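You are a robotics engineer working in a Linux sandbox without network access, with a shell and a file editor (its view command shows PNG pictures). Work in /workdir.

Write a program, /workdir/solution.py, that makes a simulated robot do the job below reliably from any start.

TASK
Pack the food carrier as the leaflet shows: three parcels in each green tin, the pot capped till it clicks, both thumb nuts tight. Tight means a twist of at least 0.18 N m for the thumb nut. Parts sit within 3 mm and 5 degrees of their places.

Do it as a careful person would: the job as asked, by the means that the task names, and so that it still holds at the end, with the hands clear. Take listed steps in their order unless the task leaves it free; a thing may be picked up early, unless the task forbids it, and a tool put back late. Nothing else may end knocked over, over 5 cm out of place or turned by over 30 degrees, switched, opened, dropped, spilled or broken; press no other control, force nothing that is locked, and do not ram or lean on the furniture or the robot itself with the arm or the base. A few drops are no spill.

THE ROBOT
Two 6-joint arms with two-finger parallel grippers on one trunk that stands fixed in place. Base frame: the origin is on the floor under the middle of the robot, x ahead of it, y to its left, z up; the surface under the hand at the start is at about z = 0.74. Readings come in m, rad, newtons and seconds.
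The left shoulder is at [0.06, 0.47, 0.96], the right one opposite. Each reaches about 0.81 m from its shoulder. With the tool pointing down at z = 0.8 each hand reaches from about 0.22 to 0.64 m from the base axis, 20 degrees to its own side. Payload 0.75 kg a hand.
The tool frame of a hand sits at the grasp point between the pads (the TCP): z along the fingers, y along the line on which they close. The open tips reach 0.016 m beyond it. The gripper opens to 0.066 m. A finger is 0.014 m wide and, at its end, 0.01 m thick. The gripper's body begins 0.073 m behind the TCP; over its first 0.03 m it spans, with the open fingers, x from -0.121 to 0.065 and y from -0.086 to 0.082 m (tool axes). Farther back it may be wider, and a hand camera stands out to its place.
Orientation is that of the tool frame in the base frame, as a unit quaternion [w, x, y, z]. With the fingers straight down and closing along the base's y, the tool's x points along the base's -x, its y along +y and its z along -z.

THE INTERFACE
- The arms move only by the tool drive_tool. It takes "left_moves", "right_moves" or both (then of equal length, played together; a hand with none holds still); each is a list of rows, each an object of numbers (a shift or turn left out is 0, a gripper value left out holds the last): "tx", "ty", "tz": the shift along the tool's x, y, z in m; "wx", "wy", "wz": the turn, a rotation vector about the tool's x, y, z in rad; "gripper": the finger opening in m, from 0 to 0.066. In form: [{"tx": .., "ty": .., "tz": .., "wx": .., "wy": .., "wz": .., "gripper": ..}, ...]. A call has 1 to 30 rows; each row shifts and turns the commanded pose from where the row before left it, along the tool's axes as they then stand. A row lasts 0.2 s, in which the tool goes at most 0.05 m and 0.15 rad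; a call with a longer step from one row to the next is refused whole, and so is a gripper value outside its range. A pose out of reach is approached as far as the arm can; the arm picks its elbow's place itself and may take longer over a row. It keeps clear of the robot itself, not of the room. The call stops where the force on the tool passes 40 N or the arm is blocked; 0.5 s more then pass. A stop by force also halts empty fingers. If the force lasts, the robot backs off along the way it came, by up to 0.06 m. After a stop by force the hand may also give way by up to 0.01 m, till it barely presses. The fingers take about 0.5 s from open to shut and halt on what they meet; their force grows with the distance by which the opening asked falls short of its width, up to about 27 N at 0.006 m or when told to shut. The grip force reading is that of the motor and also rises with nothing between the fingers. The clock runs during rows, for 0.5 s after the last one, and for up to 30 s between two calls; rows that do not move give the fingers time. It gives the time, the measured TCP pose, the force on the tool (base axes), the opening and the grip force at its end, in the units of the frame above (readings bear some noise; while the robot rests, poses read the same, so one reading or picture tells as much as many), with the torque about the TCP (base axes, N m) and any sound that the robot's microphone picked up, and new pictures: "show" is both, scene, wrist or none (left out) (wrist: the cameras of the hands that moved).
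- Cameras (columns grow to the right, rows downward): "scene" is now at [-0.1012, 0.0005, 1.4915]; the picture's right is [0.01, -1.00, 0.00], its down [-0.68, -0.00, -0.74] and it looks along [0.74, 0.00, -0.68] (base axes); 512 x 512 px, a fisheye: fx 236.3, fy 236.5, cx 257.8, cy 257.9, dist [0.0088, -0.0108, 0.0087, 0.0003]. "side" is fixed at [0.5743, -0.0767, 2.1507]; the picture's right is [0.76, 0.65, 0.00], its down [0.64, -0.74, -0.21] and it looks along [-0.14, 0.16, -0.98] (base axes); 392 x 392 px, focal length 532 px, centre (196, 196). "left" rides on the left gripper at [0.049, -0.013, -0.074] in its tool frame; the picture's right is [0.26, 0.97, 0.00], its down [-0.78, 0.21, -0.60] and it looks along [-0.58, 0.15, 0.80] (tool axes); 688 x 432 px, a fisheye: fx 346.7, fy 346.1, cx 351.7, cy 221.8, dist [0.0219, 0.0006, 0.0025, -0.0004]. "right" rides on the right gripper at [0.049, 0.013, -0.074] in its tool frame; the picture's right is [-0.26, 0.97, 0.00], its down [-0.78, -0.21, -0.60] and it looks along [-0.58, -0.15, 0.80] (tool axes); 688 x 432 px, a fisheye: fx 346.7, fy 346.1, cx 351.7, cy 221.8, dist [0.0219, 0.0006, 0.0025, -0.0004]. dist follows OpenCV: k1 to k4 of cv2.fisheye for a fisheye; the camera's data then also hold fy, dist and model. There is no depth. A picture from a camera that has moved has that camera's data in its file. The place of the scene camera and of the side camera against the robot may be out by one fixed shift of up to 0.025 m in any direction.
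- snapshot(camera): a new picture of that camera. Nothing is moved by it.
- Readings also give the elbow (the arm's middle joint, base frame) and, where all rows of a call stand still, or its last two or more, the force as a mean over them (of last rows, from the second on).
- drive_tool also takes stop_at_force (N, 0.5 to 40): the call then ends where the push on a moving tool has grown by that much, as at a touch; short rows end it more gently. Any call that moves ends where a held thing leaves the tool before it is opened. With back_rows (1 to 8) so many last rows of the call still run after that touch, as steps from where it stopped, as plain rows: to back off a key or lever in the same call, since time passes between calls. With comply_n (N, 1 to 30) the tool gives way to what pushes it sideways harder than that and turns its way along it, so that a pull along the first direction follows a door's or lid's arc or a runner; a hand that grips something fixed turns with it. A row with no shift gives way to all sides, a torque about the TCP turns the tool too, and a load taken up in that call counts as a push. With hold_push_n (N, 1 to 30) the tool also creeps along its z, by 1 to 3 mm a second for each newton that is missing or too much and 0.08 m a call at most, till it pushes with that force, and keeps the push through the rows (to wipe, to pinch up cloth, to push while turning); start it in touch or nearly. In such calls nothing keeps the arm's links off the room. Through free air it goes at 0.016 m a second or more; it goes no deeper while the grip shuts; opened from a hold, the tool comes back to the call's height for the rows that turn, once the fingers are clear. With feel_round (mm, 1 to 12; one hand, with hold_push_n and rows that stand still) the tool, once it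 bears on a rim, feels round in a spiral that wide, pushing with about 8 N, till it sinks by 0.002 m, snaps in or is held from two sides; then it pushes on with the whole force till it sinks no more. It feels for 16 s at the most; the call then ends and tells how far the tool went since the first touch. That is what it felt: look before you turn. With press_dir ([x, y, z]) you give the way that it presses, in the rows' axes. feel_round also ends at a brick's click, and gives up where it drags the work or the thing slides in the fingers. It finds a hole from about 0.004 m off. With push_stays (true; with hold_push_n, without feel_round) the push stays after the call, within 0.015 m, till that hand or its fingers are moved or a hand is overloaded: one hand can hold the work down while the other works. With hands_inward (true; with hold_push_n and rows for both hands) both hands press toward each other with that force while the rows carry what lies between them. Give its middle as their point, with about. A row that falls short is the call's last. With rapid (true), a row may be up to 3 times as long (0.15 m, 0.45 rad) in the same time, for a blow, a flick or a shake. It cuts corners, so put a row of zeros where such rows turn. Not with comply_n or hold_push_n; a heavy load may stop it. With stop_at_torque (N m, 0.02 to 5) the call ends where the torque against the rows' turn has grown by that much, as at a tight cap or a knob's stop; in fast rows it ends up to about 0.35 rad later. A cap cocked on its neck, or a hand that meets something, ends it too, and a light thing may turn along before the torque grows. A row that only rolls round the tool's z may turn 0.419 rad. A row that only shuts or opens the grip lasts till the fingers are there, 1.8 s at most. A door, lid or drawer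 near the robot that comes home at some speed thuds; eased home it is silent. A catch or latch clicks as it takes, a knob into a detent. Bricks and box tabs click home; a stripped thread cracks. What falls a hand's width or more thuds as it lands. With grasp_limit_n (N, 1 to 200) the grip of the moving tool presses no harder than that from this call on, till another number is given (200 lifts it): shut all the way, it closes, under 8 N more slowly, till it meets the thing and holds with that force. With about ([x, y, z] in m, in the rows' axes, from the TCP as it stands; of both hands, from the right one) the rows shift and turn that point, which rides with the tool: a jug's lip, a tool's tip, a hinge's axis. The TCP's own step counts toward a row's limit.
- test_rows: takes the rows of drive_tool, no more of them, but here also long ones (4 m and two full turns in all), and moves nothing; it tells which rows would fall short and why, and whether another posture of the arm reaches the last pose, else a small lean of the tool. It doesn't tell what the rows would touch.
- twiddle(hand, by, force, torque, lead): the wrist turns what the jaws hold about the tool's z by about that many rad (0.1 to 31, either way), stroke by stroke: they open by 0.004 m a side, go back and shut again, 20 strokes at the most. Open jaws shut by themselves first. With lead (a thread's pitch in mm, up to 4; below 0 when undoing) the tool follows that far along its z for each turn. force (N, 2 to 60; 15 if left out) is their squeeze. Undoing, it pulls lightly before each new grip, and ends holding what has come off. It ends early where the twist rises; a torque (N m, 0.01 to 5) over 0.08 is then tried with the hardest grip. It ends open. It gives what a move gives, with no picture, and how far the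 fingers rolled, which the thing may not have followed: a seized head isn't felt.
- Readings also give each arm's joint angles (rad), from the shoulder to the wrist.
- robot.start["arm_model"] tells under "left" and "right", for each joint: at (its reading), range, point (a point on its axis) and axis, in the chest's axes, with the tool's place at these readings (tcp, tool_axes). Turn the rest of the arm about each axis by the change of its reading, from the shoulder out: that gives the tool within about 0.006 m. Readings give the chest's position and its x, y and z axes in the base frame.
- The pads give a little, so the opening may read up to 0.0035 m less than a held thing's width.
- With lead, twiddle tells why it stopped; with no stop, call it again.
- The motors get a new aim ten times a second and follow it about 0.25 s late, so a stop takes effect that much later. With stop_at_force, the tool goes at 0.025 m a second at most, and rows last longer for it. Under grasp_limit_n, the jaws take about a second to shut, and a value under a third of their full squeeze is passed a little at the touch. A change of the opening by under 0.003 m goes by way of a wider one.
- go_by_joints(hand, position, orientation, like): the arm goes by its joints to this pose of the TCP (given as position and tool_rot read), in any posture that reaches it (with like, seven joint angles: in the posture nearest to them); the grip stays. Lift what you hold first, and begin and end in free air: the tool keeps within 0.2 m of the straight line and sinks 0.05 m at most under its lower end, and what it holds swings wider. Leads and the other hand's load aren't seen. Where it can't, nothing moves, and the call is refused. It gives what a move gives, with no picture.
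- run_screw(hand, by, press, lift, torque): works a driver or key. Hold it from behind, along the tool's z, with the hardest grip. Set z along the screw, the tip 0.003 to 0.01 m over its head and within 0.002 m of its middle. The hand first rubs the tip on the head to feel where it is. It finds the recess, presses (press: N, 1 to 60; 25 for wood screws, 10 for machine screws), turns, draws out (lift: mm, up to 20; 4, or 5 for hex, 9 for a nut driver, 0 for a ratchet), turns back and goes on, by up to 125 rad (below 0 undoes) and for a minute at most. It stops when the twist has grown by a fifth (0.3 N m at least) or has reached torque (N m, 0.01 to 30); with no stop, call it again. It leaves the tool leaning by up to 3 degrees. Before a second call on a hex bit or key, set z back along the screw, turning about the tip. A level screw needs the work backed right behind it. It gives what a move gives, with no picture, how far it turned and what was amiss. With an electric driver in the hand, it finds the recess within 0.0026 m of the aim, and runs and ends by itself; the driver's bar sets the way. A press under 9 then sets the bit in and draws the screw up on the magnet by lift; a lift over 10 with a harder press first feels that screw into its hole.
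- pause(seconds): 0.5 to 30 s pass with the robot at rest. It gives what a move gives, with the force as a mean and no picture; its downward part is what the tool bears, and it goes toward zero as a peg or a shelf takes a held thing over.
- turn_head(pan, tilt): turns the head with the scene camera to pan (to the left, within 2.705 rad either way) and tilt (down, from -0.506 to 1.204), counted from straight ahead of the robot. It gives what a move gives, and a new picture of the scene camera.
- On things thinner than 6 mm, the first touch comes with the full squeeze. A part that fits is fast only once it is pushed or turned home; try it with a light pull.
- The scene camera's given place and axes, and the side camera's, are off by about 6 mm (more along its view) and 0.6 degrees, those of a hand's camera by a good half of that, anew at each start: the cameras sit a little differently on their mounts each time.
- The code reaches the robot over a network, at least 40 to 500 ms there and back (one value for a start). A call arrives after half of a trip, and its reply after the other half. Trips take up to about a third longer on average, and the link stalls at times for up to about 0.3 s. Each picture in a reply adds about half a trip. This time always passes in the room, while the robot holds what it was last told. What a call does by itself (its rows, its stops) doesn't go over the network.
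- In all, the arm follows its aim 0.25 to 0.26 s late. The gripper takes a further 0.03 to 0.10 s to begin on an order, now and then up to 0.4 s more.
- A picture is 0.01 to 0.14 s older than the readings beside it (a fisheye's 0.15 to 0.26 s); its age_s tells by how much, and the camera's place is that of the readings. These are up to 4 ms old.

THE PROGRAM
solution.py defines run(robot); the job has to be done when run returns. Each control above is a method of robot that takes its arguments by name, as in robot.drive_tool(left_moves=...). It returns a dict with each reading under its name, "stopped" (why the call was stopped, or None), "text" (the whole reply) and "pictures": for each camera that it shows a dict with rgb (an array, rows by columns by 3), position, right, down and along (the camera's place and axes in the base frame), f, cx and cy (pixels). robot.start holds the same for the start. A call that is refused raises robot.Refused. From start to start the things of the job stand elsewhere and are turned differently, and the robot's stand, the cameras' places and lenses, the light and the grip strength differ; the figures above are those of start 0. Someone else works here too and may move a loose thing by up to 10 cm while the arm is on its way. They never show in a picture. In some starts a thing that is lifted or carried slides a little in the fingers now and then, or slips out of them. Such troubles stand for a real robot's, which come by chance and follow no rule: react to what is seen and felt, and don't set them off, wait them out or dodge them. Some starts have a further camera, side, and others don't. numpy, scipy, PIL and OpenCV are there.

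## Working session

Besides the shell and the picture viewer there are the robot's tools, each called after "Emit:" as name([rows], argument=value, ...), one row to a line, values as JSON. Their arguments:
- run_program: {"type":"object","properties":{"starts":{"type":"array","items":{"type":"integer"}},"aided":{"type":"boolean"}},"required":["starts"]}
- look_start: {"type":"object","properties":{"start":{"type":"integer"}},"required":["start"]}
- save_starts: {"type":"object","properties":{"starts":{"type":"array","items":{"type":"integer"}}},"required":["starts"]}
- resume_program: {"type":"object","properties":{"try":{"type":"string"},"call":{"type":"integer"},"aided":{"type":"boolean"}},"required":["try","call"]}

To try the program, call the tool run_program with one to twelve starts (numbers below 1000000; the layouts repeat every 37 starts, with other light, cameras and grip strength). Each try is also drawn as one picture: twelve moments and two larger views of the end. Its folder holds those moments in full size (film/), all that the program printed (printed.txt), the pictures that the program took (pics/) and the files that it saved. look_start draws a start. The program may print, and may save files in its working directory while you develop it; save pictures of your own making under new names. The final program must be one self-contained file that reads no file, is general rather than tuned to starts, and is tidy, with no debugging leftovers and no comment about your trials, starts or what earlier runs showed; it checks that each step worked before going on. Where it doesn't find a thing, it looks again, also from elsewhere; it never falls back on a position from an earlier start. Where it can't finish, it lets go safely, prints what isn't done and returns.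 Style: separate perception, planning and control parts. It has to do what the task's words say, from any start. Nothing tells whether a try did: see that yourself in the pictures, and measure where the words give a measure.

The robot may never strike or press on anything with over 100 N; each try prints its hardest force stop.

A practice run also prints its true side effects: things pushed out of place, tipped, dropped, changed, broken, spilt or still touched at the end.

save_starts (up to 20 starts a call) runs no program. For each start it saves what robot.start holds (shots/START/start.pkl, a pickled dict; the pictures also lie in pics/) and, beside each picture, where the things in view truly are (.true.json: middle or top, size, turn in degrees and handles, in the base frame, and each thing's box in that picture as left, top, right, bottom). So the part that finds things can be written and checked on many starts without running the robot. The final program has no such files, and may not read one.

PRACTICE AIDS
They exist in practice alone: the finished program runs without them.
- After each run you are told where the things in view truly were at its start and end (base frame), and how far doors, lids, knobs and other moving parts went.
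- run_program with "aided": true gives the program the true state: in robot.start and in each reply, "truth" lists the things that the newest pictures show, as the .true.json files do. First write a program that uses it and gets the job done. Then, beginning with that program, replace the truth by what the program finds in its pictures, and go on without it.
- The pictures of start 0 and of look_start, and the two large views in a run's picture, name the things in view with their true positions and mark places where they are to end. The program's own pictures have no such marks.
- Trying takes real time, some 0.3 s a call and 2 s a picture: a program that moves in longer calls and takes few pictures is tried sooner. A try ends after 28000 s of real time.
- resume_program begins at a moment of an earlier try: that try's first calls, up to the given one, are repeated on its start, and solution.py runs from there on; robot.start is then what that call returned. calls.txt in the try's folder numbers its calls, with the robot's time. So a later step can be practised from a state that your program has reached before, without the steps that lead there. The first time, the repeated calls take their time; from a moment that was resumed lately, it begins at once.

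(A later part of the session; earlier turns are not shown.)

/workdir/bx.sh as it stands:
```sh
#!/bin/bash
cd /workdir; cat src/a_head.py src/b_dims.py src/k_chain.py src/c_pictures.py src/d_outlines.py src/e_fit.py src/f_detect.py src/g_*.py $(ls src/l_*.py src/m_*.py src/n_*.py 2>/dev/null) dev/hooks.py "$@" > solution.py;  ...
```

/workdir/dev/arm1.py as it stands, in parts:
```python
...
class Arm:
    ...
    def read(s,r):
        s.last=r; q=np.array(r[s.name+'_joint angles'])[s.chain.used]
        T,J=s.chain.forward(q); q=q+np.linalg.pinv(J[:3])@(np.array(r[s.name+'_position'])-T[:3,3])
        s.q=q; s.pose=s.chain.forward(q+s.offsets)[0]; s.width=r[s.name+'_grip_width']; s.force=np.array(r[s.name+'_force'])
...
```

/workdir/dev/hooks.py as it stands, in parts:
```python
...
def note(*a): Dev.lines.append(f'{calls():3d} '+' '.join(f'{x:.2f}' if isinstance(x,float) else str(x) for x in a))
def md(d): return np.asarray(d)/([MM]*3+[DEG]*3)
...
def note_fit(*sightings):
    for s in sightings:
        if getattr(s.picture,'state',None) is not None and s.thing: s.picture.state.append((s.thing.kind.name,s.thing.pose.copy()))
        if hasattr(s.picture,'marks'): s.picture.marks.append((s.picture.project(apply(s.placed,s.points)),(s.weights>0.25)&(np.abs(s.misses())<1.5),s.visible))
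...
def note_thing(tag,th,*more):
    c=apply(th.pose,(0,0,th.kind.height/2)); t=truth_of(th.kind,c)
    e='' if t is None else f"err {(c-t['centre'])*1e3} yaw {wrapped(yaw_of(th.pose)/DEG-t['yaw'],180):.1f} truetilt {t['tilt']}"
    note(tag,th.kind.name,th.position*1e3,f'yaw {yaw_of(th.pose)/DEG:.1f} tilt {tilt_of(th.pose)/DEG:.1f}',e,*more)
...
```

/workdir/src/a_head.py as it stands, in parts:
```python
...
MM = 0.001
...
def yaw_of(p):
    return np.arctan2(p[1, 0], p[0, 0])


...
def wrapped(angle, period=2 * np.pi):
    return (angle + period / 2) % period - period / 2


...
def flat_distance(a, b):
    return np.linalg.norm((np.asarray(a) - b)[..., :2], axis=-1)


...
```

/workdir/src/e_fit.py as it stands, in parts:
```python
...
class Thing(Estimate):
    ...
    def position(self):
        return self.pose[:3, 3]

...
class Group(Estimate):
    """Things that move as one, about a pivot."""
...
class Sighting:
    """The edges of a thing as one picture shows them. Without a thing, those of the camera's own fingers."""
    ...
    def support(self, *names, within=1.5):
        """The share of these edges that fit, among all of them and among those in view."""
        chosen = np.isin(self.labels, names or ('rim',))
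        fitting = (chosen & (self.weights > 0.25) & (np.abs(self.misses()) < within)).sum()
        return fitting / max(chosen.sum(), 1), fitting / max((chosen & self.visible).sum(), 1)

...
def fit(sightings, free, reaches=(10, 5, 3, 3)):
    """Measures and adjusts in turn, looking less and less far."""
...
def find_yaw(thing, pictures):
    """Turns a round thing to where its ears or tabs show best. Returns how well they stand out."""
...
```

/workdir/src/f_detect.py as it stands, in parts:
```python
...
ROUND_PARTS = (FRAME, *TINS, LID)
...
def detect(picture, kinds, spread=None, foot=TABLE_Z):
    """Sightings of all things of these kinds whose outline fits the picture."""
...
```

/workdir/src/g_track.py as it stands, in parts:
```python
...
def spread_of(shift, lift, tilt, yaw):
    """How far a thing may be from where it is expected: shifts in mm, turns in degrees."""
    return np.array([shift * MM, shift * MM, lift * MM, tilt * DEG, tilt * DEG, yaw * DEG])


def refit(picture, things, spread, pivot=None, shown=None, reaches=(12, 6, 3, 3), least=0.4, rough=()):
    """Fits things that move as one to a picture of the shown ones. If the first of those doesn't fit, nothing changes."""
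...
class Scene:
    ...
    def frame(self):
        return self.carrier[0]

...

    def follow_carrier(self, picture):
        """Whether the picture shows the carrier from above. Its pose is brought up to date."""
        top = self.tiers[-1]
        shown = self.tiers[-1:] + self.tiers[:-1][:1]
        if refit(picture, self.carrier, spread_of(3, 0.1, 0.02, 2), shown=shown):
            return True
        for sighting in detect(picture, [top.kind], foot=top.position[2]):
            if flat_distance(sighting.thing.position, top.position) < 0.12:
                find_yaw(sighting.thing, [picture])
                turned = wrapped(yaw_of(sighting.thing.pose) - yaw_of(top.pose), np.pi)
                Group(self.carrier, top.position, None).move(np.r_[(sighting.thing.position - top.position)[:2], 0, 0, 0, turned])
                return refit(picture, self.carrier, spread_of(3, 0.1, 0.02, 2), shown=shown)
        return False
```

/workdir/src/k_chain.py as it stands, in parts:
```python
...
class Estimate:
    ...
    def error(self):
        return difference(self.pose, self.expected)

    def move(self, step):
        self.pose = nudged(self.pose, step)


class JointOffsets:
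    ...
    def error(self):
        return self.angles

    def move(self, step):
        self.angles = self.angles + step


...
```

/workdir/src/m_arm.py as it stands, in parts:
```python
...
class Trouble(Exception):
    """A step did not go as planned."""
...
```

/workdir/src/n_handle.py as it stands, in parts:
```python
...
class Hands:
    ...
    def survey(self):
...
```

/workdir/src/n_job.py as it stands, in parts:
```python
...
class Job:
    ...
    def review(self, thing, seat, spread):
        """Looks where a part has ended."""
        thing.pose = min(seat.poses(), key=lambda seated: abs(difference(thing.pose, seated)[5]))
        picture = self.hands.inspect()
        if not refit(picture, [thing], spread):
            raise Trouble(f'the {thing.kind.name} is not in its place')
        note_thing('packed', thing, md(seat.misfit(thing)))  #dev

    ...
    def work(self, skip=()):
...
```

View /workdir/v/a.png

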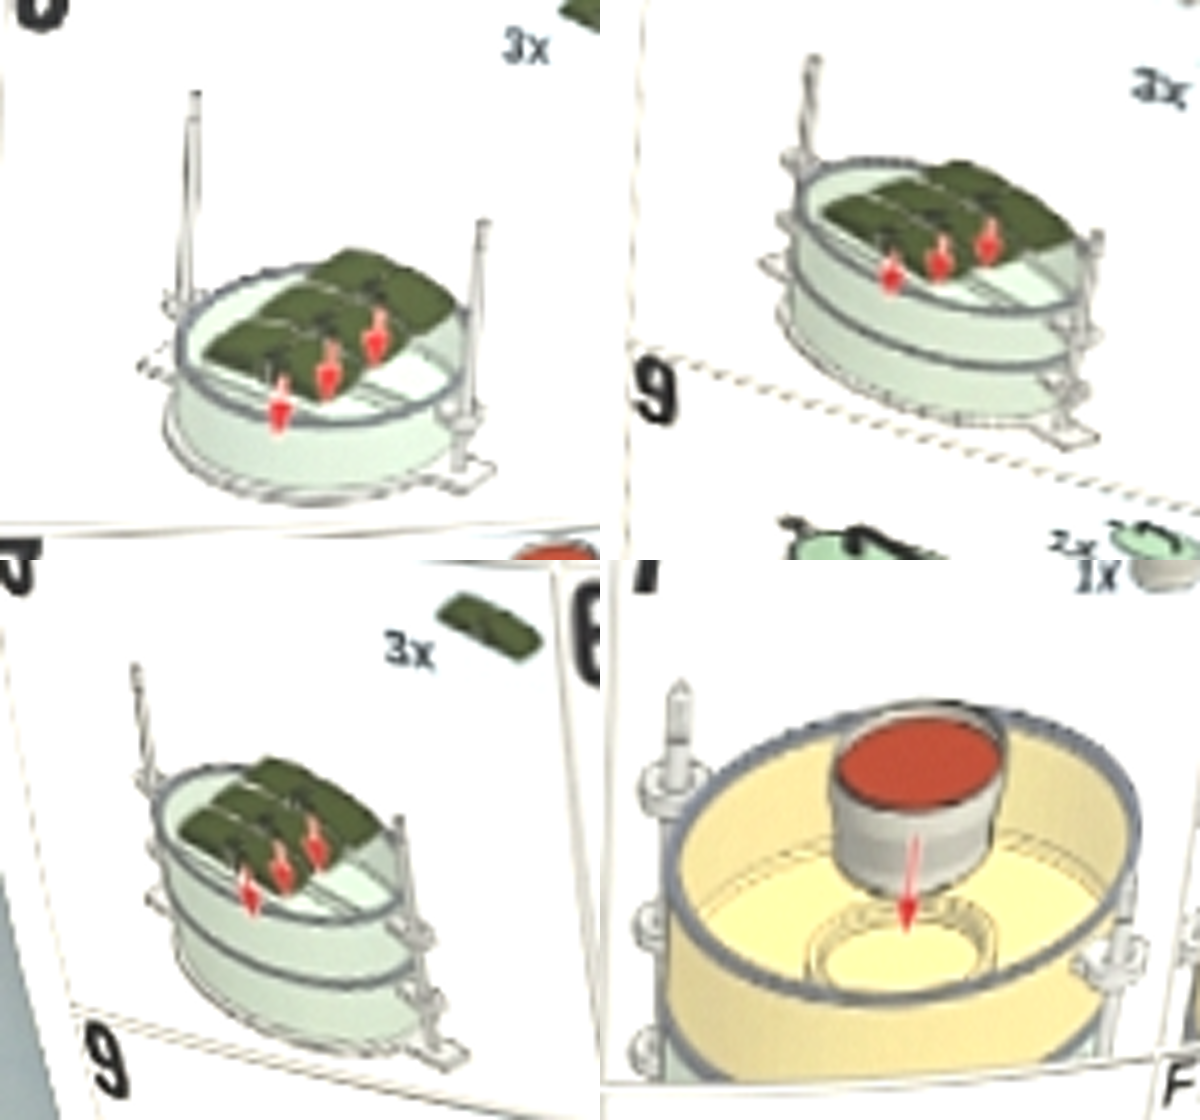

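```bash
cd /workdir; python3 - <<'E'
import re
p='src/g_track.py'; s=open(p).read()
i=s.index('    def follow_carrier')
s=s[:i]+'''    def follow_carrier(self, picture):
        """Whether the picture shows the carrier from above. Its pose is brought up to date."""
        covers = [thing for thing in self.loose if thing.kind in ROUND_PARTS and flat_distance(thing.position, self.frame.position) < 20 * MM]
        things, tiers = self.carrier + covers, self.tiers + covers
        top, shown = tiers[-1], tiers[-1:] + tiers[:-1][:1]
        if refit(picture, things, spread_of(3, 0.1, 0.02, 2), shown=shown):
            return True
        for sighting in detect(picture, [top.kind], foot=top.position[2]):
            if flat_distance(sighting.thing.position, top.position) < 0.12:
                find_yaw(sighting.thing, [picture])
                turned = wrapped(yaw_of(sighting.thing.pose) - yaw_of(top.pose), np.pi)
                Group(things, top.position, None).move(np.r_[(sighting.thing.position - top.position)[:2], 0, 0, 0, turned])
                return refit(picture, things, spread_of(3, 0.1, 0.02, 2), shown=shown)
        return False

    def follow_rods(self, picture):
        """Corrects the carrier's pose by the tips of its rods alone."""
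        group = Group(self.carrier, self.frame.position, spread_of(1, 0.1, 0.01, 0.7))
        sighting = Sighting(picture, self.frame, ('tip',), group)
        fit([sighting], [group], (4, 3, 3))
        note_fit(sighting)  #dev
        note('  rods', md(group.error()), sighting.support('tip'))  #dev
'''
open(p,'w').write(s)
p='src/n_job.py'; s=open(p).read()
s=s.replace('''            raise Trouble(f'the {thing.kind.name} is not in its place')
        note_thing('packed\'''','''            raise Trouble(f'the {thing.kind.name} is not in its place')
        if thing.kind in ROUND_PARTS:
            self.scene.follow_rods(picture)
        note_thing('packed\'''')
open(p,'w').write(s)
E
cat > dev/x5.py <<'E'

def body(robot):
    job=Job(robot); job.hands.survey()
    job.work(skip=(2,3,4,6,7,8))
E
./bx.sh dev/x5.py; cat src/f_detect.py | head -60
```

```text
# ======================================================================================
# Perception: finding the parts
# ======================================================================================

def shades(colours):
    """Brightness, and how red against green and how yellow against blue a colour is."""
    red, green, blue = np.moveaxis(colours, -1, 0)
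    bright = (red + green + blue) / 3 + 1e-3
    return bright, (red - green) / bright, ((red + green) / 2 - blue) / bright


def is_mint(bright, red, yellow):
    return (red < -0.04) & (yellow > -0.02) & (yellow < 0.25) & (bright > 0.45) & (bright < 1.3)


def is_pale_mint(bright, red, yellow):
    return (red < -0.025) & (yellow > -0.02) & (yellow < 0.2) & (bright > 1.12)


def is_golden(bright, red, yellow):
    return (yellow > 0.3) & (red > 0.0) & (red < 0.7 * yellow)


def is_brass(bright, red, yellow):
    return (yellow > np.where(bright > 1.3, 0.13, 0.4)) & (red > -0.03) & (red < 0.66 * yellow)


def is_steel(bright, red, yellow):
    return ((bright > 1.3) | (red > 0.025)) & (bright > 0.7) & (red > -0.02) & (red < 0.12) & (np.abs(yellow) < 0.16)


def is_leaf(bright, red, yellow):
    return (yellow > 0.19) & (red < 0.03) & (red > -0.6 * yellow) & (bright > 0.17)


def is_red(bright, red, yellow):
    return (red > 0.14) & (yellow < red)


@dataclass(frozen=True)
class Kind:
    """A kind of part. From above it shows as a patch of its colour, of this half length and width, at this height."""
    name: str
    outline: object
    has_colour: object
    half_size: tuple
    level: float
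    height: float
    yaw_marks: tuple = ()

    @property
    def spread(self):
        return ON_TABLE if self.yaw_marks else ON_TABLE_OR_TRAY


EARS = ('ear', 'hole')
FRAME = Kind('frame', frame_outline, is_steel, (70 * MM,), 3 * MM, 138 * MM, ('tab',))
GREEN_TIN = Kind('green tin', ribbed_tin_outline, is_mint, (63.5 * MM,), 36 * MM, 38 * MM, EARS)
```

Emit:
run_program(starts=[0,4,13,19], aided=true)

```text
start 0: the program ran to its end; ended at 270 s after 147 calls; force stops 0; side effects: none; picture: runs/015_start0/film.png
truly, at the start (base frame, m): carrier frame middle [0.296, 0.281, 0.809], turned -85.0 degrees; ribbed tin middle [0.272, 0.543, 0.759], turned -92.0 degrees; steamed leaf parcel middle [0.254, 0.042, 0.753], turned -117.0 degrees; steamed leaf parcel middle [0.344, 0.043, 0.753], turned 21.0 degrees; steamed leaf parcel middle [0.514, -0.208, 0.749], turned 55.0 degrees; ribbed tin middle [0.51, 0.54, 0.759], turned -168.0 degrees; steamed leaf parcel middle [0.433, -0.254, 0.749], turned -77.0 degrees; steamed leaf parcel middle [0.262, -0.232, 0.749], turned -134.0 degrees; steamed leaf parcel middle [0.523, -0.105, 0.749], turned 131.0 degrees; sauce tin middle [0.464, 0.313, 0.759], turned -90.0 degrees; chilli paste pot middle [0.617, -0.115, 0.753], turned -65.0 degrees; carrier lid middle [0.486, 0.075, 0.762], turned -90.0 degrees; pot cap middle [0.315, -0.14, 0.745], turned -17.0 degrees; thumb nut middle [0.412, -0.138, 0.748], turned 94.0 degrees; thumb nut middle [0.442, -0.092, 0.748], turned -108.0 degrees; parcel tray middle [0.293, 0.043, 0.745], turned -95.0 degrees
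truly, at the end (base frame, m): carrier frame middle [0.296, 0.281, 0.809], turned -85.0 degrees; ribbed tin middle [0.296, 0.28, 0.766], turned -85.0 degrees; steamed leaf parcel middle [0.254, 0.042, 0.753], turned -117.0 degrees; steamed leaf parcel middle [0.344, 0.043, 0.753], turned 21.0 degrees; steamed leaf parcel middle [0.514, -0.208, 0.749], turned 55.0 degrees; ribbed tin middle [0.296, 0.28, 0.804], turned 95.0 degrees; steamed leaf parcel middle [0.433, -0.254, 0.749], turned -77.0 degrees; steamed leaf parcel middle [0.262, -0.232, 0.749], turned -134.0 degrees; steamed leaf parcel middle [0.523, -0.105, 0.749], turned 131.0 degrees; sauce tin middle [0.297, 0.281, 0.842], turned 95.0 degrees; chilli paste pot middle [0.617, -0.115, 0.753], turned -65.0 degrees; carrier lid middle [0.486, 0.075, 0.762], turned -90.0 degrees; pot cap middle [0.315, -0.14, 0.745], turned -17.0 degrees; thumb nut middle [0.412, -0.138, 0.748], turned 94.0 degrees; thumb nut middle [0.442, -0.092, 0.748], turned -108.0 degrees; press leg middle [0.454, -0.375, 0.79], turned -90.0 degrees
147 ['133 == checkpoint step 10 t  cpu 56.46'] TypeError: unhashable type: 'numpy.ndarray'

start 4: the program ran to its end; ended at 534 s after 340 calls; force stops 0; side effects: none; picture: runs/015_start4/film.png
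truly, at the start (base frame, m): carrier frame middle [0.396, 0.203, 0.809], turned -98.0 degrees; ribbed tin middle [0.358, 0.432, 0.759], turned -94.0 degrees; steamed leaf parcel middle [0.346, -0.09, 0.753], turned 94.0 degrees; steamed leaf parcel middle [0.399, -0.023, 0.753], turned -94.0 degrees; steamed leaf parcel middle [0.459, -0.023, 0.753], turned -88.0 degrees; ribbed tin middle [0.551, 0.465, 0.759], turned -6.0 degrees; steamed leaf parcel middle [0.536, -0.182, 0.749], turned -102.0 degrees; steamed leaf parcel middle [0.457, -0.238, 0.749], turned -79.0 degrees; steamed leaf parcel middle [0.348, -0.354, 0.749], turned 71.0 degrees; sauce tin middle [0.564, 0.195, 0.759], turned -90.0 degrees; chilli paste pot middle [0.328, -0.216, 0.753], turned -95.0 degrees; carrier lid middle [0.586, -0.025, 0.762], turned -90.0 degrees; pot cap middle [0.664, -0.28, 0.745], turned 171.0 degrees; thumb nut middle [0.607, -0.208, 0.748], turned -89.0 degrees; thumb nut middle [0.447, -0.338, 0.748], turned 70.0 degrees; parcel tray middle [0.399, -0.07, 0.745], turned -90.0 degrees
truly, at the end (base frame, m): carrier frame middle [0.396, 0.203, 0.809], turned -97.0 degrees; ribbed tin middle [0.396, 0.203, 0.766], turned 82.0 degrees; steamed leaf parcel middle [0.346, -0.09, 0.753], turned 94.0 degrees; steamed leaf parcel middle [0.399, -0.023, 0.753], turned -94.0 degrees; steamed leaf parcel middle [0.459, -0.023, 0.753], turned -88.0 degrees; ribbed tin middle [0.396, 0.203, 0.804], turned -97.0 degrees; steamed leaf parcel middle [0.536, -0.182, 0.749], turned -102.0 degrees; steamed leaf parcel middle [0.457, -0.238, 0.749], turned -79.0 degrees; steamed leaf parcel middle [0.348, -0.354, 0.749], turned 71.0 degrees; sauce tin middle [0.395, 0.203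, 0.842], turned 83.0 degrees; chilli paste pot middle [0.396, 0.203, 0.84], turned -28.0 degrees; carrier lid middle [0.397, 0.203, 0.883], turned -83.0 degrees; pot cap middle [0.396, 0.203, 0.852], turned -36.0 degrees; thumb nut middle [0.306, 0.071, 0.748], turned -2.0 degrees; thumb nut middle [0.447, -0.338, 0.748], turned 70.0 degrees; parcel tray middle [0.399, -0.07, 0.745], turned -90.0 degrees
340 ['295 == checkpoint step 13 t  cpu 70.81'] TypeError: unhashable type: 'numpy.ndarray'

start 13: the program ran to its end; ended at 383 s after 228 calls; force stops 0; side effects: none; picture: runs/015_start13/film.png
truly, at the start (base frame, m): carrier frame middle [0.323, 0.262, 0.809], turned -83.0 degrees; ribbed tin middle [0.327, 0.547, 0.759], turned -93.0 degrees; steamed leaf parcel middle [0.349, 0.08, 0.753], turned 46.0 degrees; steamed leaf parcel middle [0.331, -0.153, 0.749], turned -110.0 degrees; steamed leaf parcel middle [0.641, -0.19, 0.749], turned -62.0 degrees; ribbed tin middle [0.562, 0.557, 0.759], turned 164.0 degrees; steamed leaf parcel middle [0.285, -0.012, 0.753], turned -94.0 degrees; steamed leaf parcel middle [0.345, -0.013, 0.753], turned -87.0 degrees; steamed leaf parcel middle [0.404, -0.015, 0.753], turned -93.0 degrees; sauce tin middle [0.504, 0.303, 0.759], turned -93.0 degrees; chilli paste pot middle [0.31, -0.257, 0.753], turned 36.0 degrees; carrier lid middle [0.536, 0.075, 0.762], turned -90.0 degrees; pot cap middle [0.505, -0.165, 0.745], turned -9.0 degrees; thumb nut middle [0.535, -0.063, 0.748], turned 129.0 degrees; thumb nut middle [0.436, -0.105, 0.748], turned -70.0 degrees; parcel tray middle [0.346, 0.034, 0.745], turned -91.0 degrees
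truly, at the end (base frame, m): carrier frame middle [0.323, 0.262, 0.809], turned -83.0 degrees; ribbed tin middle [0.323, 0.262, 0.766], turned 97.0 degrees; steamed leaf parcel middle [0.349, 0.08, 0.753], turned 46.0 degrees; steamed leaf parcel middle [0.331, -0.153, 0.749], turned -110.0 degrees; steamed leaf parcel middle [0.641, -0.19, 0.749], turned -62.0 degrees; ribbed tin middle [0.323, 0.261, 0.805], turned 97.0 degrees; steamed leaf parcel middle [0.285, -0.012, 0.753], turned -94.0 degrees; steamed leaf parcel middle [0.345, -0.013, 0.753], turned -87.0 degrees; steamed leaf parcel middle [0.404, -0.015, 0.753], turned -93.0 degrees; sauce tin middle [0.323, 0.262, 0.843], turned 97.0 degrees; chilli paste pot middle [0.323, 0.262, 0.841], turned 163.0 degrees; carrier lid middle [0.536, 0.075, 0.762], turned -90.0 degrees; pot cap middle [0.255, -0.119, 0.745], turned 52.0 degrees; thumb nut middle [0.535, -0.063, 0.748], turned 129.0 degrees; thumb nut middle [0.436, -0.105, 0.748], turned -70.0 degrees; parcel tray middle [0.346, 0.034, 0.745], turned -91.0 degrees
228 ['189 == checkpoint step 11 t  cpu 61.29'] TypeError: unhashable type: 'numpy.ndarray'

start 19: the program ran to its end; ended at 322 s after 165 calls; force stops 0; side effects: none; picture: runs/015_start19/film.png
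truly, at the start (base frame, m): carrier frame middle [0.258, 0.231, 0.809], turned -90.0 degrees; ribbed tin middle [0.279, 0.512, 0.759], turned -90.0 degrees; steamed leaf parcel middle [0.23, 0.04, 0.753], turned -92.0 degrees; steamed leaf parcel middle [0.29, 0.035, 0.753], turned -99.0 degrees; steamed leaf parcel middle [0.569, -0.181, 0.749], turned 152.0 degrees; ribbed tin middle [0.511, 0.507, 0.759], turned 49.0 degrees; steamed leaf parcel middle [0.222, -0.054, 0.753], turned -98.0 degrees; steamed leaf parcel middle [0.341, -0.066, 0.753], turned 95.0 degrees; steamed leaf parcel middle [0.462, -0.193, 0.749], turned 75.0 degrees; sauce tin middle [0.436, 0.238, 0.759], turned -85.0 degrees; chilli paste pot middle [0.229, -0.26, 0.753], turned -151.0 degrees; carrier lid middle [0.477, 0.025, 0.762], turned -95.0 degrees; pot cap middle [0.291, -0.175, 0.745], turned -15.0 degrees; thumb nut middle [0.486, -0.274, 0.748], turned -143.0 degrees; thumb nut middle [0.37, -0.183, 0.748], turned 114.0 degrees; parcel tray middle [0.286, -0.012, 0.745], turned -95.0 degrees
truly, at the end (base frame, m): carrier frame middle [0.258, 0.231, 0.809], turned -90.0 degrees; ribbed tin middle [0.258, 0.232, 0.766], turned 90.0 degrees; steamed leaf parcel middle [0.23, 0.04, 0.753], turned -92.0 degrees; steamed leaf parcel middle [0.29, 0.035, 0.753], turned -99.0 degrees; steamed leaf parcel middle [0.569, -0.181, 0.749], turned 152.0 degrees; ribbed tin middle [0.257, 0.23, 0.804], turned -90.0 degrees; steamed leaf parcel middle [0.222, -0.054, 0.753], turned -98.0 degrees; steamed leaf parcel middle [0.341, -0.066, 0.753], turned 95.0 degrees; steamed leaf parcel middle [0.462, -0.193, 0.749], turned 75.0 degrees; sauce tin middle [0.258, 0.231, 0.842],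 turned 90.0 degrees; chilli paste pot middle [0.229, -0.26, 0.753], turned -151.0 degrees; carrier lid middle [0.477, 0.025, 0.762], turned -95.0 degrees; pot cap middle [0.291, -0.175, 0.745], turned -15.0 degrees; thumb nut middle [0.486, -0.274, 0.748], turned -143.0 degrees; thumb nut middle [0.37, -0.183, 0.748], turned 114.0 degrees; press cradle middle [0.3, -0.44, 0.748], turned -90.0 degrees
165 ['151 == checkpoint step 10 t  cpu 57.08'] TypeError: unhashable type: 'numpy.ndarray'
```

```bash
cd /workdir; tail -22 runs/015_start0/notes.txt | cut -c1-200;  grep -v "^ *[0-9]* test ok" runs/015_start4/notes.txt | awk '$1>=135' | cut -c1-190 | grep -v "   [lr] p " | head -130
```

```text
145 test ok
146   r p [ 547.9 -162.   943.7] e [-0.8 -1.4  2.1  0.1 -0.4 -0.3] F [12.4  7.1  4.5] w 66.00 
147 Traceback (most recent call last):
  File "solution.py", line 2084, in run
    try: (globals().get('body') or real_run)(Dev.robot)
         ~~~~~~~~~~~~~~~~~~~~~~~~~~~~~~~~~~~^^^^^^^^^^^
  File "solution.py", line 2090, in body
    job.work(skip=(2,3,4,6,7,8))
    ~~~~~~~~^^^^^^^^^^^^^^^^^^^^
  File "solution.py", line 2015, in work
    self.recover()
    ~~~~~~~~~~~~^^
  File "solution.py", line 2005, in recover
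    self.hands.search(self.part.kind, self.part.position)
    ~~~~~~~~~~~~~~~~~^^^^^^^^^^^^^^^^^^^^^^^^^^^^^^^^^^^^
  File "solution.py", line 1722, in search
    thing = self.scene.discover(self.look_from(view), kind, near)
  File "solution.py", line 1101, in discover
    for foot in {TABLE_Z, self.level(kind, near)}:
                ^^^^^^^^^^^^^^^^^^^^^^^^^^^^^^^^^
TypeError: unhashable type: 'numpy.ndarray'

135   fit yellow tin [-0.  -0.2  0.2 -0.2  0.1  0.3] support 0.32 0.97
135 held yellow tin [392.7 205.4 882.2] yaw -96.9 tilt 0.1 err [-4.2  1.4  0.2] yaw 0.1 truetilt 0
135   fit green tin [-0.8 -0.2 -0.   0.  -0.   0. ] support 0.03 0.75
135 base frame [391.1 204.8 739.7] yaw 82.6 tilt 0.0 err [-4.9  1.9 -0.3] yaw -0.4 truetilt 0
137   fit yellow tin [ 0.  -0.   0.1 -0.  -0.1 -0. ] support 0.32 0.94
137 held yellow tin [391.4 204.8 867.2] yaw -97.2 tilt 0.3 err [-4.7  1.8  0.2] yaw -0.2 truetilt 0
137   fit green tin [-0.2  0.4  0.  -0.  -0.  -0. ] support 0.00 0.00
137 base frame [391.1 204.8 739.7] yaw 82.6 tilt 0.0 err [-4.9  1.9 -0.3] yaw -0.4 truetilt 0
142   fit yellow tin [-0.1  0.2 -0.3  0.1  0.2 -0.1] support 0.33 0.97
142 held yellow tin [391.9 205.  850.8] yaw -97.7 tilt 0.2 err [-5.2  2.  -0.2] yaw -0.7 truetilt 0
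142 threaded 0 [-0.2  0.3  0.1 -0.2  0.1  0.1] [-3.4 -3.4]
144   fit yellow tin [-0.  -0.1  0.  -0.   0.   0. ] support 0.33 0.97
144 held yellow tin [391.2 205.9 868.9] yaw -97.2 tilt 0.3 err [-4.8  1.8  0.9] yaw -0.2 truetilt 0
144   fit green tin [-1.   0.1 -0.   0.  -0.   0. ] support 0.00 0.00
144 base frame [391.1 204.8 739.7] yaw 82.6 tilt 0.0 err [-4.9  1.9 -0.3] yaw -0.4 truetilt 0
150   fit yellow tin [ 0.1  0.1 -0.  -0.1 -0.   0.1] support 0.33 0.97
150 held yellow tin [390.1 205.3 845.2] yaw -97.4 tilt 0.1 err [-4.9  1.3  0.2] yaw -0.4 truetilt 0
150 threaded 1 [ 0.   0.   0.1  0.1  0.  -0.1] [-8.9 -9.1]
156   fit yellow tin [-0.7 -0.3  0.1  0.   0.  -0.1] support 0.73 0.97
156 frame frame [390.5 204.6 739.7] yaw 82.5 tilt 0.0 err [-5.6  1.6 -0.3] yaw -0.5 truetilt 0
156   fit yellow tin [-0.  -0.   0.3  0.1 -0.   0. ] support 0.72 0.96
156   rods [ 0.3  0.6 -0.1 -0.   0.  -0. ] (np.float64(1.0), np.float64(1.0))
156 packed yellow tin [390.4 204.6 823. ] yaw -97.4 tilt 0.1 err [-4.7  1.6  0. ] yaw -0.4 truetilt 0 [-0.3 -0.6  0.3  0.1 -0.   0.1]
156 == checkpoint step 10 t  cpu 52.92
156 plan pot right relay 3.96 tilt 15.00 grip [-0.1  0.3 27.4] goal [300.  72. 740.]
161   fit pot [-0.5 -0.6  0.1  0.  -0.  -0. ] support 1.00 1.00
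161 seen pot [ 323.4 -215.1  740.1] yaw 12.4 tilt 0.0 err [-4.6  0.9  0.1] yaw -72.6 truetilt 0
163   fit pot [-0.4 -0.1  0.2 -0.   0.  -0. ] support 0.98 0.98
163 near pot [ 323.1 -215.2  740.3] yaw 12.4 tilt 0.0 err [-4.9  0.8  0.3] yaw -72.6 truetilt 0
167   fit pot [-0.4 -0.2  0.6 -0.1  0.1 -0.2] support 0.88 0.98
167 held pot [ 323.  -215.7  775.1] yaw 12.1 tilt 0.5 err [-5.   0.4  1.1] yaw -72.9 truetilt 0
170   fit pot [-0.  -0.  -0.1  0.1 -0.   0. ] support 0.90 0.98
170 held pot [299.1  67.5 751. ] yaw -17.4 tilt 1.0 err [-6.   0.8  1. ] yaw -73.4 truetilt 1
174 plan pot left direct 0.14 tilt 0.00 grip [-0.  -3.5 27. ] goal [390.4 204.6 828. ]
179   fit pot [ 0.9  0.8 -0.1  0.   0.   2.3] support 1.00 1.00
179 seen pot [301.9  75.  739.9] yaw -15.1 tilt 0.0 err [-5.1  1.  -0.1] yaw -71.1 truetilt 0
181   fit pot [-0.5 -0.  -0.   0.   0.   0. ] support 1.00 1.00
181 near pot [301.3  75.  739.9] yaw -15.1 tilt 0.0 err [-5.7  1.  -0.1] yaw -71.1 truetilt 0
185   fit pot [-0.3 -0.1  0.3 -0.  -0.2 -0. ] support 0.88 0.98
185 held pot [301.   74.5 775.5] yaw -15.3 tilt 0.3 err [-5.   0.5  0.5] yaw -71.3 truetilt 0
188   fit pot [ 0.  -0.1 -0.1 -0.3  0.  -0. ] support 0.83 0.94
188 held pot [388.1 203.9 872.7] yaw 83.0 tilt 0.9 err [-4.9  1.1  0.7] yaw -71.0 truetilt 1
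188   fit yellow tin [ 0.3 -0.6 -0.1 -0.   0.   0. ] support 0.46 0.95
188 base yellow tin [390.6 204.  822.9] yaw -97.4 tilt 0.1 err [-4.4  1.  -0.1] yaw -0.4 truetilt 0
190   fit pot [ 0.  0. -0.  0. -0.  0.] support 0.87 0.96
190 held pot [390.4 204.9 845.8] yaw 82.5 tilt 0.3 err [-4.6  0.9  0.8] yaw -70.5 truetilt 0
190   fit yellow tin [0.1 0.  0.2 0.  0.  0. ] support 0.47 0.81
190 base yellow tin [390.7 204.  823.1] yaw -97.4 tilt 0.1 err [-4.3  1.   0.1] yaw -0.4 truetilt 0
193   fit pot [ 0.   0.  -0.1  0.  -0.1  0. ] support 0.85 0.94
193 held pot [391.2 203.7 828.7] yaw 82.4 tilt 0.4 err [-4.8  1.6  0.7] yaw -70.6 truetilt 0
198   fit yellow tin [-0.2  0.2 -0.1 -0.   0.   0.1] support 0.72 1.00
198 frame frame [390.8 204.8 739.6] yaw 82.5 tilt 0.0 err [-5.2  1.8 -0.4] yaw -0.5 truetilt 0
198   fit pot [ 0.9  0.3 -1.7  0.3 -0.   0. ] support 1.00 1.00
198 packed pot [391.5 204.3 825.9] yaw 82.6 tilt 0.4 err [-4.5  1.2 -1.1] yaw -70.4 truetilt 0 [ 1.1  0.1 -1.6  0.3 -0.  -0. ]
198 == checkpoint step 11 t  cpu 59.10
198 plan cap right relay 4.66 tilt 20.00 grip [-0.8  0.  20.6] goal [300.  96. 740.]
203   fit cap [-1.  -0.5 -0.1 -0.   0.  -4.7] support 0.80 1.00
203 seen cap [ 658.  -277.9  739.9] yaw 4.1 tilt 0.1 err [-6.   2.1 -0.1] yaw 13.1 truetilt 0
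205   fit cap [ 0.3  0.  -0.5  0.   0.  -0. ] support 1.00 1.00
205 near cap [ 658.3 -277.9  739.4] yaw 4.1 tilt 0.1 err [-5.7  2.1 -0.6] yaw 13.1 truetilt 0
210   fit cap [-0.9  0.7 -2.   0.5 -9.  -1. ] support 0.87 0.87
210 held cap [ 654.1 -278.6  769.1] yaw 2.7 tilt 7.9 err [-6.6  1.4 -2.9] yaw 10.7 truetilt 1
213   fit cap [-0.5 -0.4  1.3 -1.8  0.4 -0.4] support 0.82 0.84
213 held cap [302.1  93.4 758. ] yaw 68.8 tilt 2.7 err [-7.  -1.4 -1. ] yaw 10.8 truetilt 9
217 plan cap left direct 0.14 tilt 5.00 grip [-4.5  0.  18.6] goal [391.5 204.2 843.9]
222   fit cap [ 2.2  3.6 -0.  -0.   0.   0. ] support 0.98 0.98
222 seen cap [303.8  96.  740. ] yaw 68.7 tilt 0.0 err [-5.2  1.  -0. ] yaw 10.7 truetilt 0
224   fit cap [-0.1  0.2 -0.1 -0.   0.  -0. ] support 0.92 0.98
224 near cap [303.7  96.3 739.9] yaw 68.7 tilt 0.0 err [-5.3  1.3 -0.1] yaw 10.7 truetilt 0
230   fit cap [ 0.6 -0.9  0.  -0.6  0.  -0.2] support 0.87 0.91
230 held cap [303.   94.4 773.7] yaw 68.2 tilt 0.7 err [-5.   1.5 -0.3] yaw 10.2 truetilt 0
233   fit cap [-1.3 -0.3 -0.1  0.5 -3.9  0.2] support 0.80 0.80
233 held cap [388.1 202.8 883.7] yaw 157.4 tilt 3.7 err [-5.2  1.7 -0.3] yaw 10.4 truetilt 1
233   fit yellow tin [-0.1  0.2 -0.2 -0.   0.   0. ] support 0.63 0.88
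233 base pot [391.4 204.5 825.7] yaw 82.6 tilt 0.4 err [-4.6  1.5 -1.3] yaw -70.4 truetilt 0
235   fit cap [-0.  -0.2  0.   0.8 -0.8  0.1] support 0.80 0.80
235 held cap [392.  203.6 865.2] yaw 157.8 tilt 1.3 err [-6.1  1.5  0.2] yaw 10.8 truetilt 4
235   fit yellow tin [ 0.  -0.1  0.2  0.   0.  -0. ] support 0.59 0.96
235 base pot [391.4 204.5 826. ] yaw 82.6 tilt 0.4 err [-4.6  1.4 -1. ] yaw -70.4 truetilt 0
241 == checkpoint cap over t 391.70 cpu 64.07
242 9 
243 6 
244 4 
245 2 
246 0 
247 -2 
248 -4 
249 -7 
250   fit cap [-0.4  0.5  0.1  0.3  5.3 -0.3] support 0.78 0.78
250 held cap [393.9 203.  847.6] yaw 157.1 tilt 4.4 err [-5.7  2.  -1.4] yaw 10.1 truetilt 11
255   fit yellow tin [ 0.  -0.2 -0.1 -0.  -0.  -0. ] support 0.71 1.00
255 frame frame [390.8 204.7 739.6] yaw 82.5 tilt 0.0 err [-5.3  1.7 -0.4] yaw -0.5 truetilt 0
255   fit cap [ 2.  -0.7  3.4 -3.1  7.1  0. ] support 1.00 1.00
255 packed cap [393.4 203.7 847.3] yaw 157.3 tilt 7.6 err [-5.   0.9 -1.7] yaw 12.3 truetilt 9 [ 1.9 -0.4  3.5 -3.1  7.2  0. ]
255 == checkpoint step 12 t  cpu 64.78
255 plan lid left direct 6.57 tilt 39.67 grip [ 9.3  4.1 39.3] goal [390.7 204.7 860.6]
258   fit lid [-0.1 -0.1 -0.1 -0.   0.   0.2] support 0.86 0.91
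258 seen lid [581.2 -23.3 740. ] yaw 90.2 tilt 0.2 err [-4.9  1.7 -0. ] yaw 0.2 truetilt 0
261   fit lid [-0.6 -0.7  0.3  0.   0.1 -0.3] support 0.67 0.98
261 near lid [580.6 -23.9 740.2] yaw 90.0 tilt 0.1 err [-5.4  1.   0.2] yaw -0.0 truetilt 0
262 TROUBLE the left arm stopped in row 4 (left hand): the force on the tool changed by as much as was asked; the commanded pose now lies on the row's line, as far along as the tool got
268   fit lid [-0.1  0.1  0.1  0.  -0.1 -0. ] support 0.96 0.98
268 found lid [581.2 -23.6 740.1] yaw 90.0 tilt 0.1 err [-4.9  1.4  0.1] yaw -0.0 truetilt 0
268 plan lid left direct 6.59 tilt 39.67 grip [ 9.3  4.1 39.3] goal [390.7 204.7 860.6]
271   fit lid [-0.1  0.4 -0.3  0.  -0.   0.2] support 0.84 0.89
271 seen lid [581.  -23.3 739.8] yaw 90.2 tilt 0.1 err [-5.   1.7 -0.2] yaw 0.2 truetilt 0
274   fit lid [-0.4 -0.8  0.6  0.   0.1 -0.3] support 0.67 1.00
274 near lid [580.6 -24.  740.4] yaw 89.9 tilt 0.1 err [-5.4  1.   0.4] yaw -0.1 truetilt 0
278   fit lid [ 1.8 -0.2 -0.7  0.8  0.1 -0.9] support 0.66 0.94
278 held lid [581.  -24.6 775.9] yaw 88.6 tilt 0.8 err [-5.9  0.1 -0.1] yaw -14.4 truetilt 0
281   fit lid [-0.1  0.2 -0.  -0.1  0.   1.1] support 0.67 0.92
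281 held lid [388.8 204.  901.4] yaw 83.5 tilt 1.2 err [-5.4  0.4  0.4] yaw -12.5 truetilt 2
281   fit yellow tin [0. 0. 0. 0. 0. 0.] support 0.00 0.00
281 base frame [390.8 204.7 739.6] yaw 82.5 tilt 0.0 err [-5.3  1.7 -0.4] yaw -0.5 truetilt 0
283   fit lid [-0.1  0.  -0.1 -0.1 -0.1 -1.1] support 0.64 0.91
283 held lid [390.7 204.8 889.9] yaw 81.6 tilt 0.4 err [-5.4  0.8 -0.1] yaw -13.4 truetilt 1
283   fit yellow tin [0. 0. 0. 0. 0. 0.] support 0.00 0.00
283 base frame [390.8 204.7 739.6] yaw 82.5 tilt 0.0 err [-5.3  1.7 -0.4] yaw -0.5 truetilt 0
289   fit lid [-0.  -0.4 -0.   0.4 -0.  -0.2] support 0.63 0.90
289 held lid [390.7 203.  870.2] yaw 82.2 tilt 0.2 err [-5.2 -0.1  0.2] yaw -13.8 truetilt 1
289 threaded 0 [ 0.1  0.   0.1 -0.1 -0.3  0.3] [-7.4 -7. ]
295   fit lid [ 0.9 -0.3 -0.   0.  -0.  -0.2] support 0.70 1.00
295 frame frame [391.7 204.4 739.6] yaw 82.3 tilt 0.0 err [-4.3  1.4 -0.4] yaw -0.7 truetilt 0
295   fit lid [-0.  -0.1  0.   0.2 -0.1  0.2] support 0.70 1.00
295   rods [-1.4  0.5 -0.1 -0.  -0.   0.2] (np.float64(1.0), np.float64(1.0))
295 packed lid [391.6 204.3 860.6] yaw 82.5 tilt 0.2 err [-5.5  1.2 -0.4] yaw -14.5 truetilt 0 [ 1.4 -0.7  0.2  0.2 -0.1 -0.1]
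295 == checkpoint step 13 t  cpu 70.81
295 plan thumb nut right relay 4.41 tilt 20.00 grip [-3.2  0.  22.2] goal [288.  72. 740.]
300   fit thumb nut [-1.4 -1.  -0.1 -0.   0.  -4.3] support 1.00 1.00
300 seen thumb nut [ 601.1 -207.4  739.9] yaw 2.7 tilt 0.0 err [-5.9  0.6 -0.1] yaw -88.3 truetilt 0
```

```bash
cd /workdir; ./pv.py 3 0.8 15_4:205,210,213,230,235,250,255,261,274,278,289,295; grep -v "test ok" runs/015_start4/notes.txt | awk '($1>=206 && $1<=214) || ($1>=225 && $1<=252)|| ($1>=261 && $1<=264)' | grep  "   [lr] p " | cut -c1-150
```

```text
206   r p [ 656.9 -278.5  773.5] e [-0.6 -0.6 -3.6 -0.   0.2  0.1] F [-8.1 -2.9  2.7] w 65.90 
207   r p [ 660.6 -276.3  764.6] e [ 3.1  1.6  4.5  0.3 -0.5  0.3] F [-5.7 -1.3  2.9] w 65.90 
208   r p [ 661.7 -277.1  763.3] e [ 4.2  0.9  3.3  0.3 -0.8  0.2] F [-7.6 -1.3  2.4] w 52.80 
209   r p [ 657.  -278.6  795.5] e [-0.5 -0.6  0.4  0.1  0.3 -0.2] F [ 1.7  0.3 -8.1] w 52.80 
212   r p [304.6 100.5 782.2] e [ 2.1 -1.5 -3.5 -0.8 -1.3  0.4] F [0.3 3.1 4.3] w 52.80 
214   r p [304.1  98.2 769.2] e [ 1.2 -3.8  4.8 -1.8 -0.1 -0.2] F [ -4.5 -11.6  -2.3] w 52.80 stopped in row 3 (right hand): the force on the tool cha
225   l p [302.4  93.5 775.8] e [0.3 1.4 0.3 0.3 0.2 0.5] F [-2.4  2.3  3.4] w 65.90 
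226   l p [301.8  92.2 774.8] e [-0.3  0.2 -0.8 -0.1  0.1 -0. ] F [-1.2  3.5  3.3] w 65.90 
227   l p [302.3  91.3 760.4] e [ 0.2 -0.7  1.9 -0.1 -0.1  0. ] F [-5.   8.7  5.2] w 65.90 
228   l p [302.4  90.6 760. ] e [ 0.3 -1.4  1.5 -0.1 -0.1 -0. ] F [-4.4  6.3  2.9] w 54.00 
229   l p [301.   89.8 793.9] e [-1.1 -2.2  0.3 -0.1 -0.  -0.3] F [ 0.8 -2.4 -7.2] w 54.00 
232   l p [393.7 201.  903.9] e [-2.6 -1.1 -0.1 -0.5  0.3 -0.3] F [-1.2  1.3  2.2] w 54.00 
234   l p [398.8 201.9 884.9] e [ 0.5 -0.8  1.5 -0.1 -0.   0.1] F [-8.7  4.9  1.1] w 54.00 
236   l p [398.4 202.2 879.7] e [-0.1 -0.7  0.1  0.1 -0.3 -0.1] F [ 0.7 -1.1  3.7] w 54.00 
237   l p [397.5 204.2 878.4] e [-1.   1.3 -1.2 -0.1  0.3  0. ] F [-1.   0.2  2.7] w 54.00 
238   l p [400.3 202.6 879.1] e [ 1.7 -0.3 -0.5 -0.1 -0.2  0.3] F [2.8 0.5 4.8] w 54.00 
239   l p [399.3 202.2 878.8] e [ 0.8 -0.7 -0.9 -0.   0.  -0.1] F [ 0.9 -1.1  4.2] w 54.00 
240   l p [398.1 203.  878.1] e [-0.5  0.2 -1.5  0.4  0.1 -0.3] F [ 3.2 -2.1  2.5] w 54.00 
241   l p [396.6 205.  878.3] e [-1.9  2.1 -1.3 -0.   0.4  0.2] F [-4.7  2.8 -0.2] w 54.00 
242   l p [400.7 202.1 877.8] e [ 2.2 -0.8  5.2 -0.1 -0.3 -0.1] F [-8.6  6.3  0.9] w 54.00 
243   l p [401.2 201.6 874.1] e [ 2.7 -1.3  4.5 -0.3 -0.5 -0. ] F [ 2.2 -0.3  3.1] w 54.00 
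244   l p [400.9 201.9 871.8] e [ 2.4 -1.   4.2 -0.2 -0.4  0. ] F [-1.1  1.1  4.2] w 54.00 
245   l p [401.  201.8 870.1] e [ 2.5 -1.1  4.5 -0.3 -0.5  0. ] F [ 2.  -1.3  5.4] w 54.00 
246   l p [400.9 201.8 869. ] e [ 2.4 -1.1  5.4 -0.2 -0.4  0. ] F [-0.1  0.5  5.7] w 54.00 
247   l p [401.1 201.7 868.6] e [ 2.5 -1.2  7.  -0.3 -0.5  0. ] F [ 3.  -1.8  9.4] w 54.00 
248   l p [401.1 201.8 868.2] e [ 2.6 -1.1  8.6 -0.4 -0.6 -0. ] F [ 1.2  0.1 11.1] w 54.00 
249   l p [401.8 201.1 867.1] e [ 3.3 -1.8 10.5 -0.6 -0.8 -0.1] F [ 1.8  0.7 14.5] w 54.00 
251   l p [400.6 201.7 860.4] e [ 2.1 -1.2  3.8 -0.3 -0.4 -0.1] F [ 1.8 -0.5  5.2] w 64.00 
252   l p [400.6 200.9 903.9] e [ 0.  -0.9 -1.5 -0.   0.   0.1] F [ 0.4 -1.4 -6.6] w 64.00 
262   l p [574.7 -13.4 777.5] e [-1.8  1.3 -2.   0.4  0.7 -0.2] F [ 13.5 -11.2  -5.3] w 34.10 stopped in row 4 (left hand): the force on the tool chan
263   l p [574.7 -13.3 777.5] e [ 0.   0.1 -0.   0.   0.  -0. ] F [ 13.5 -12.1  -4.9] w 34.10 
264   l p [576.2 -13.3 841.8] e [ 1.6 -0.  14.3 -0.3 -0.5  0.4] F [ 1.6 -1.4 -7.7] w 34.10 
```

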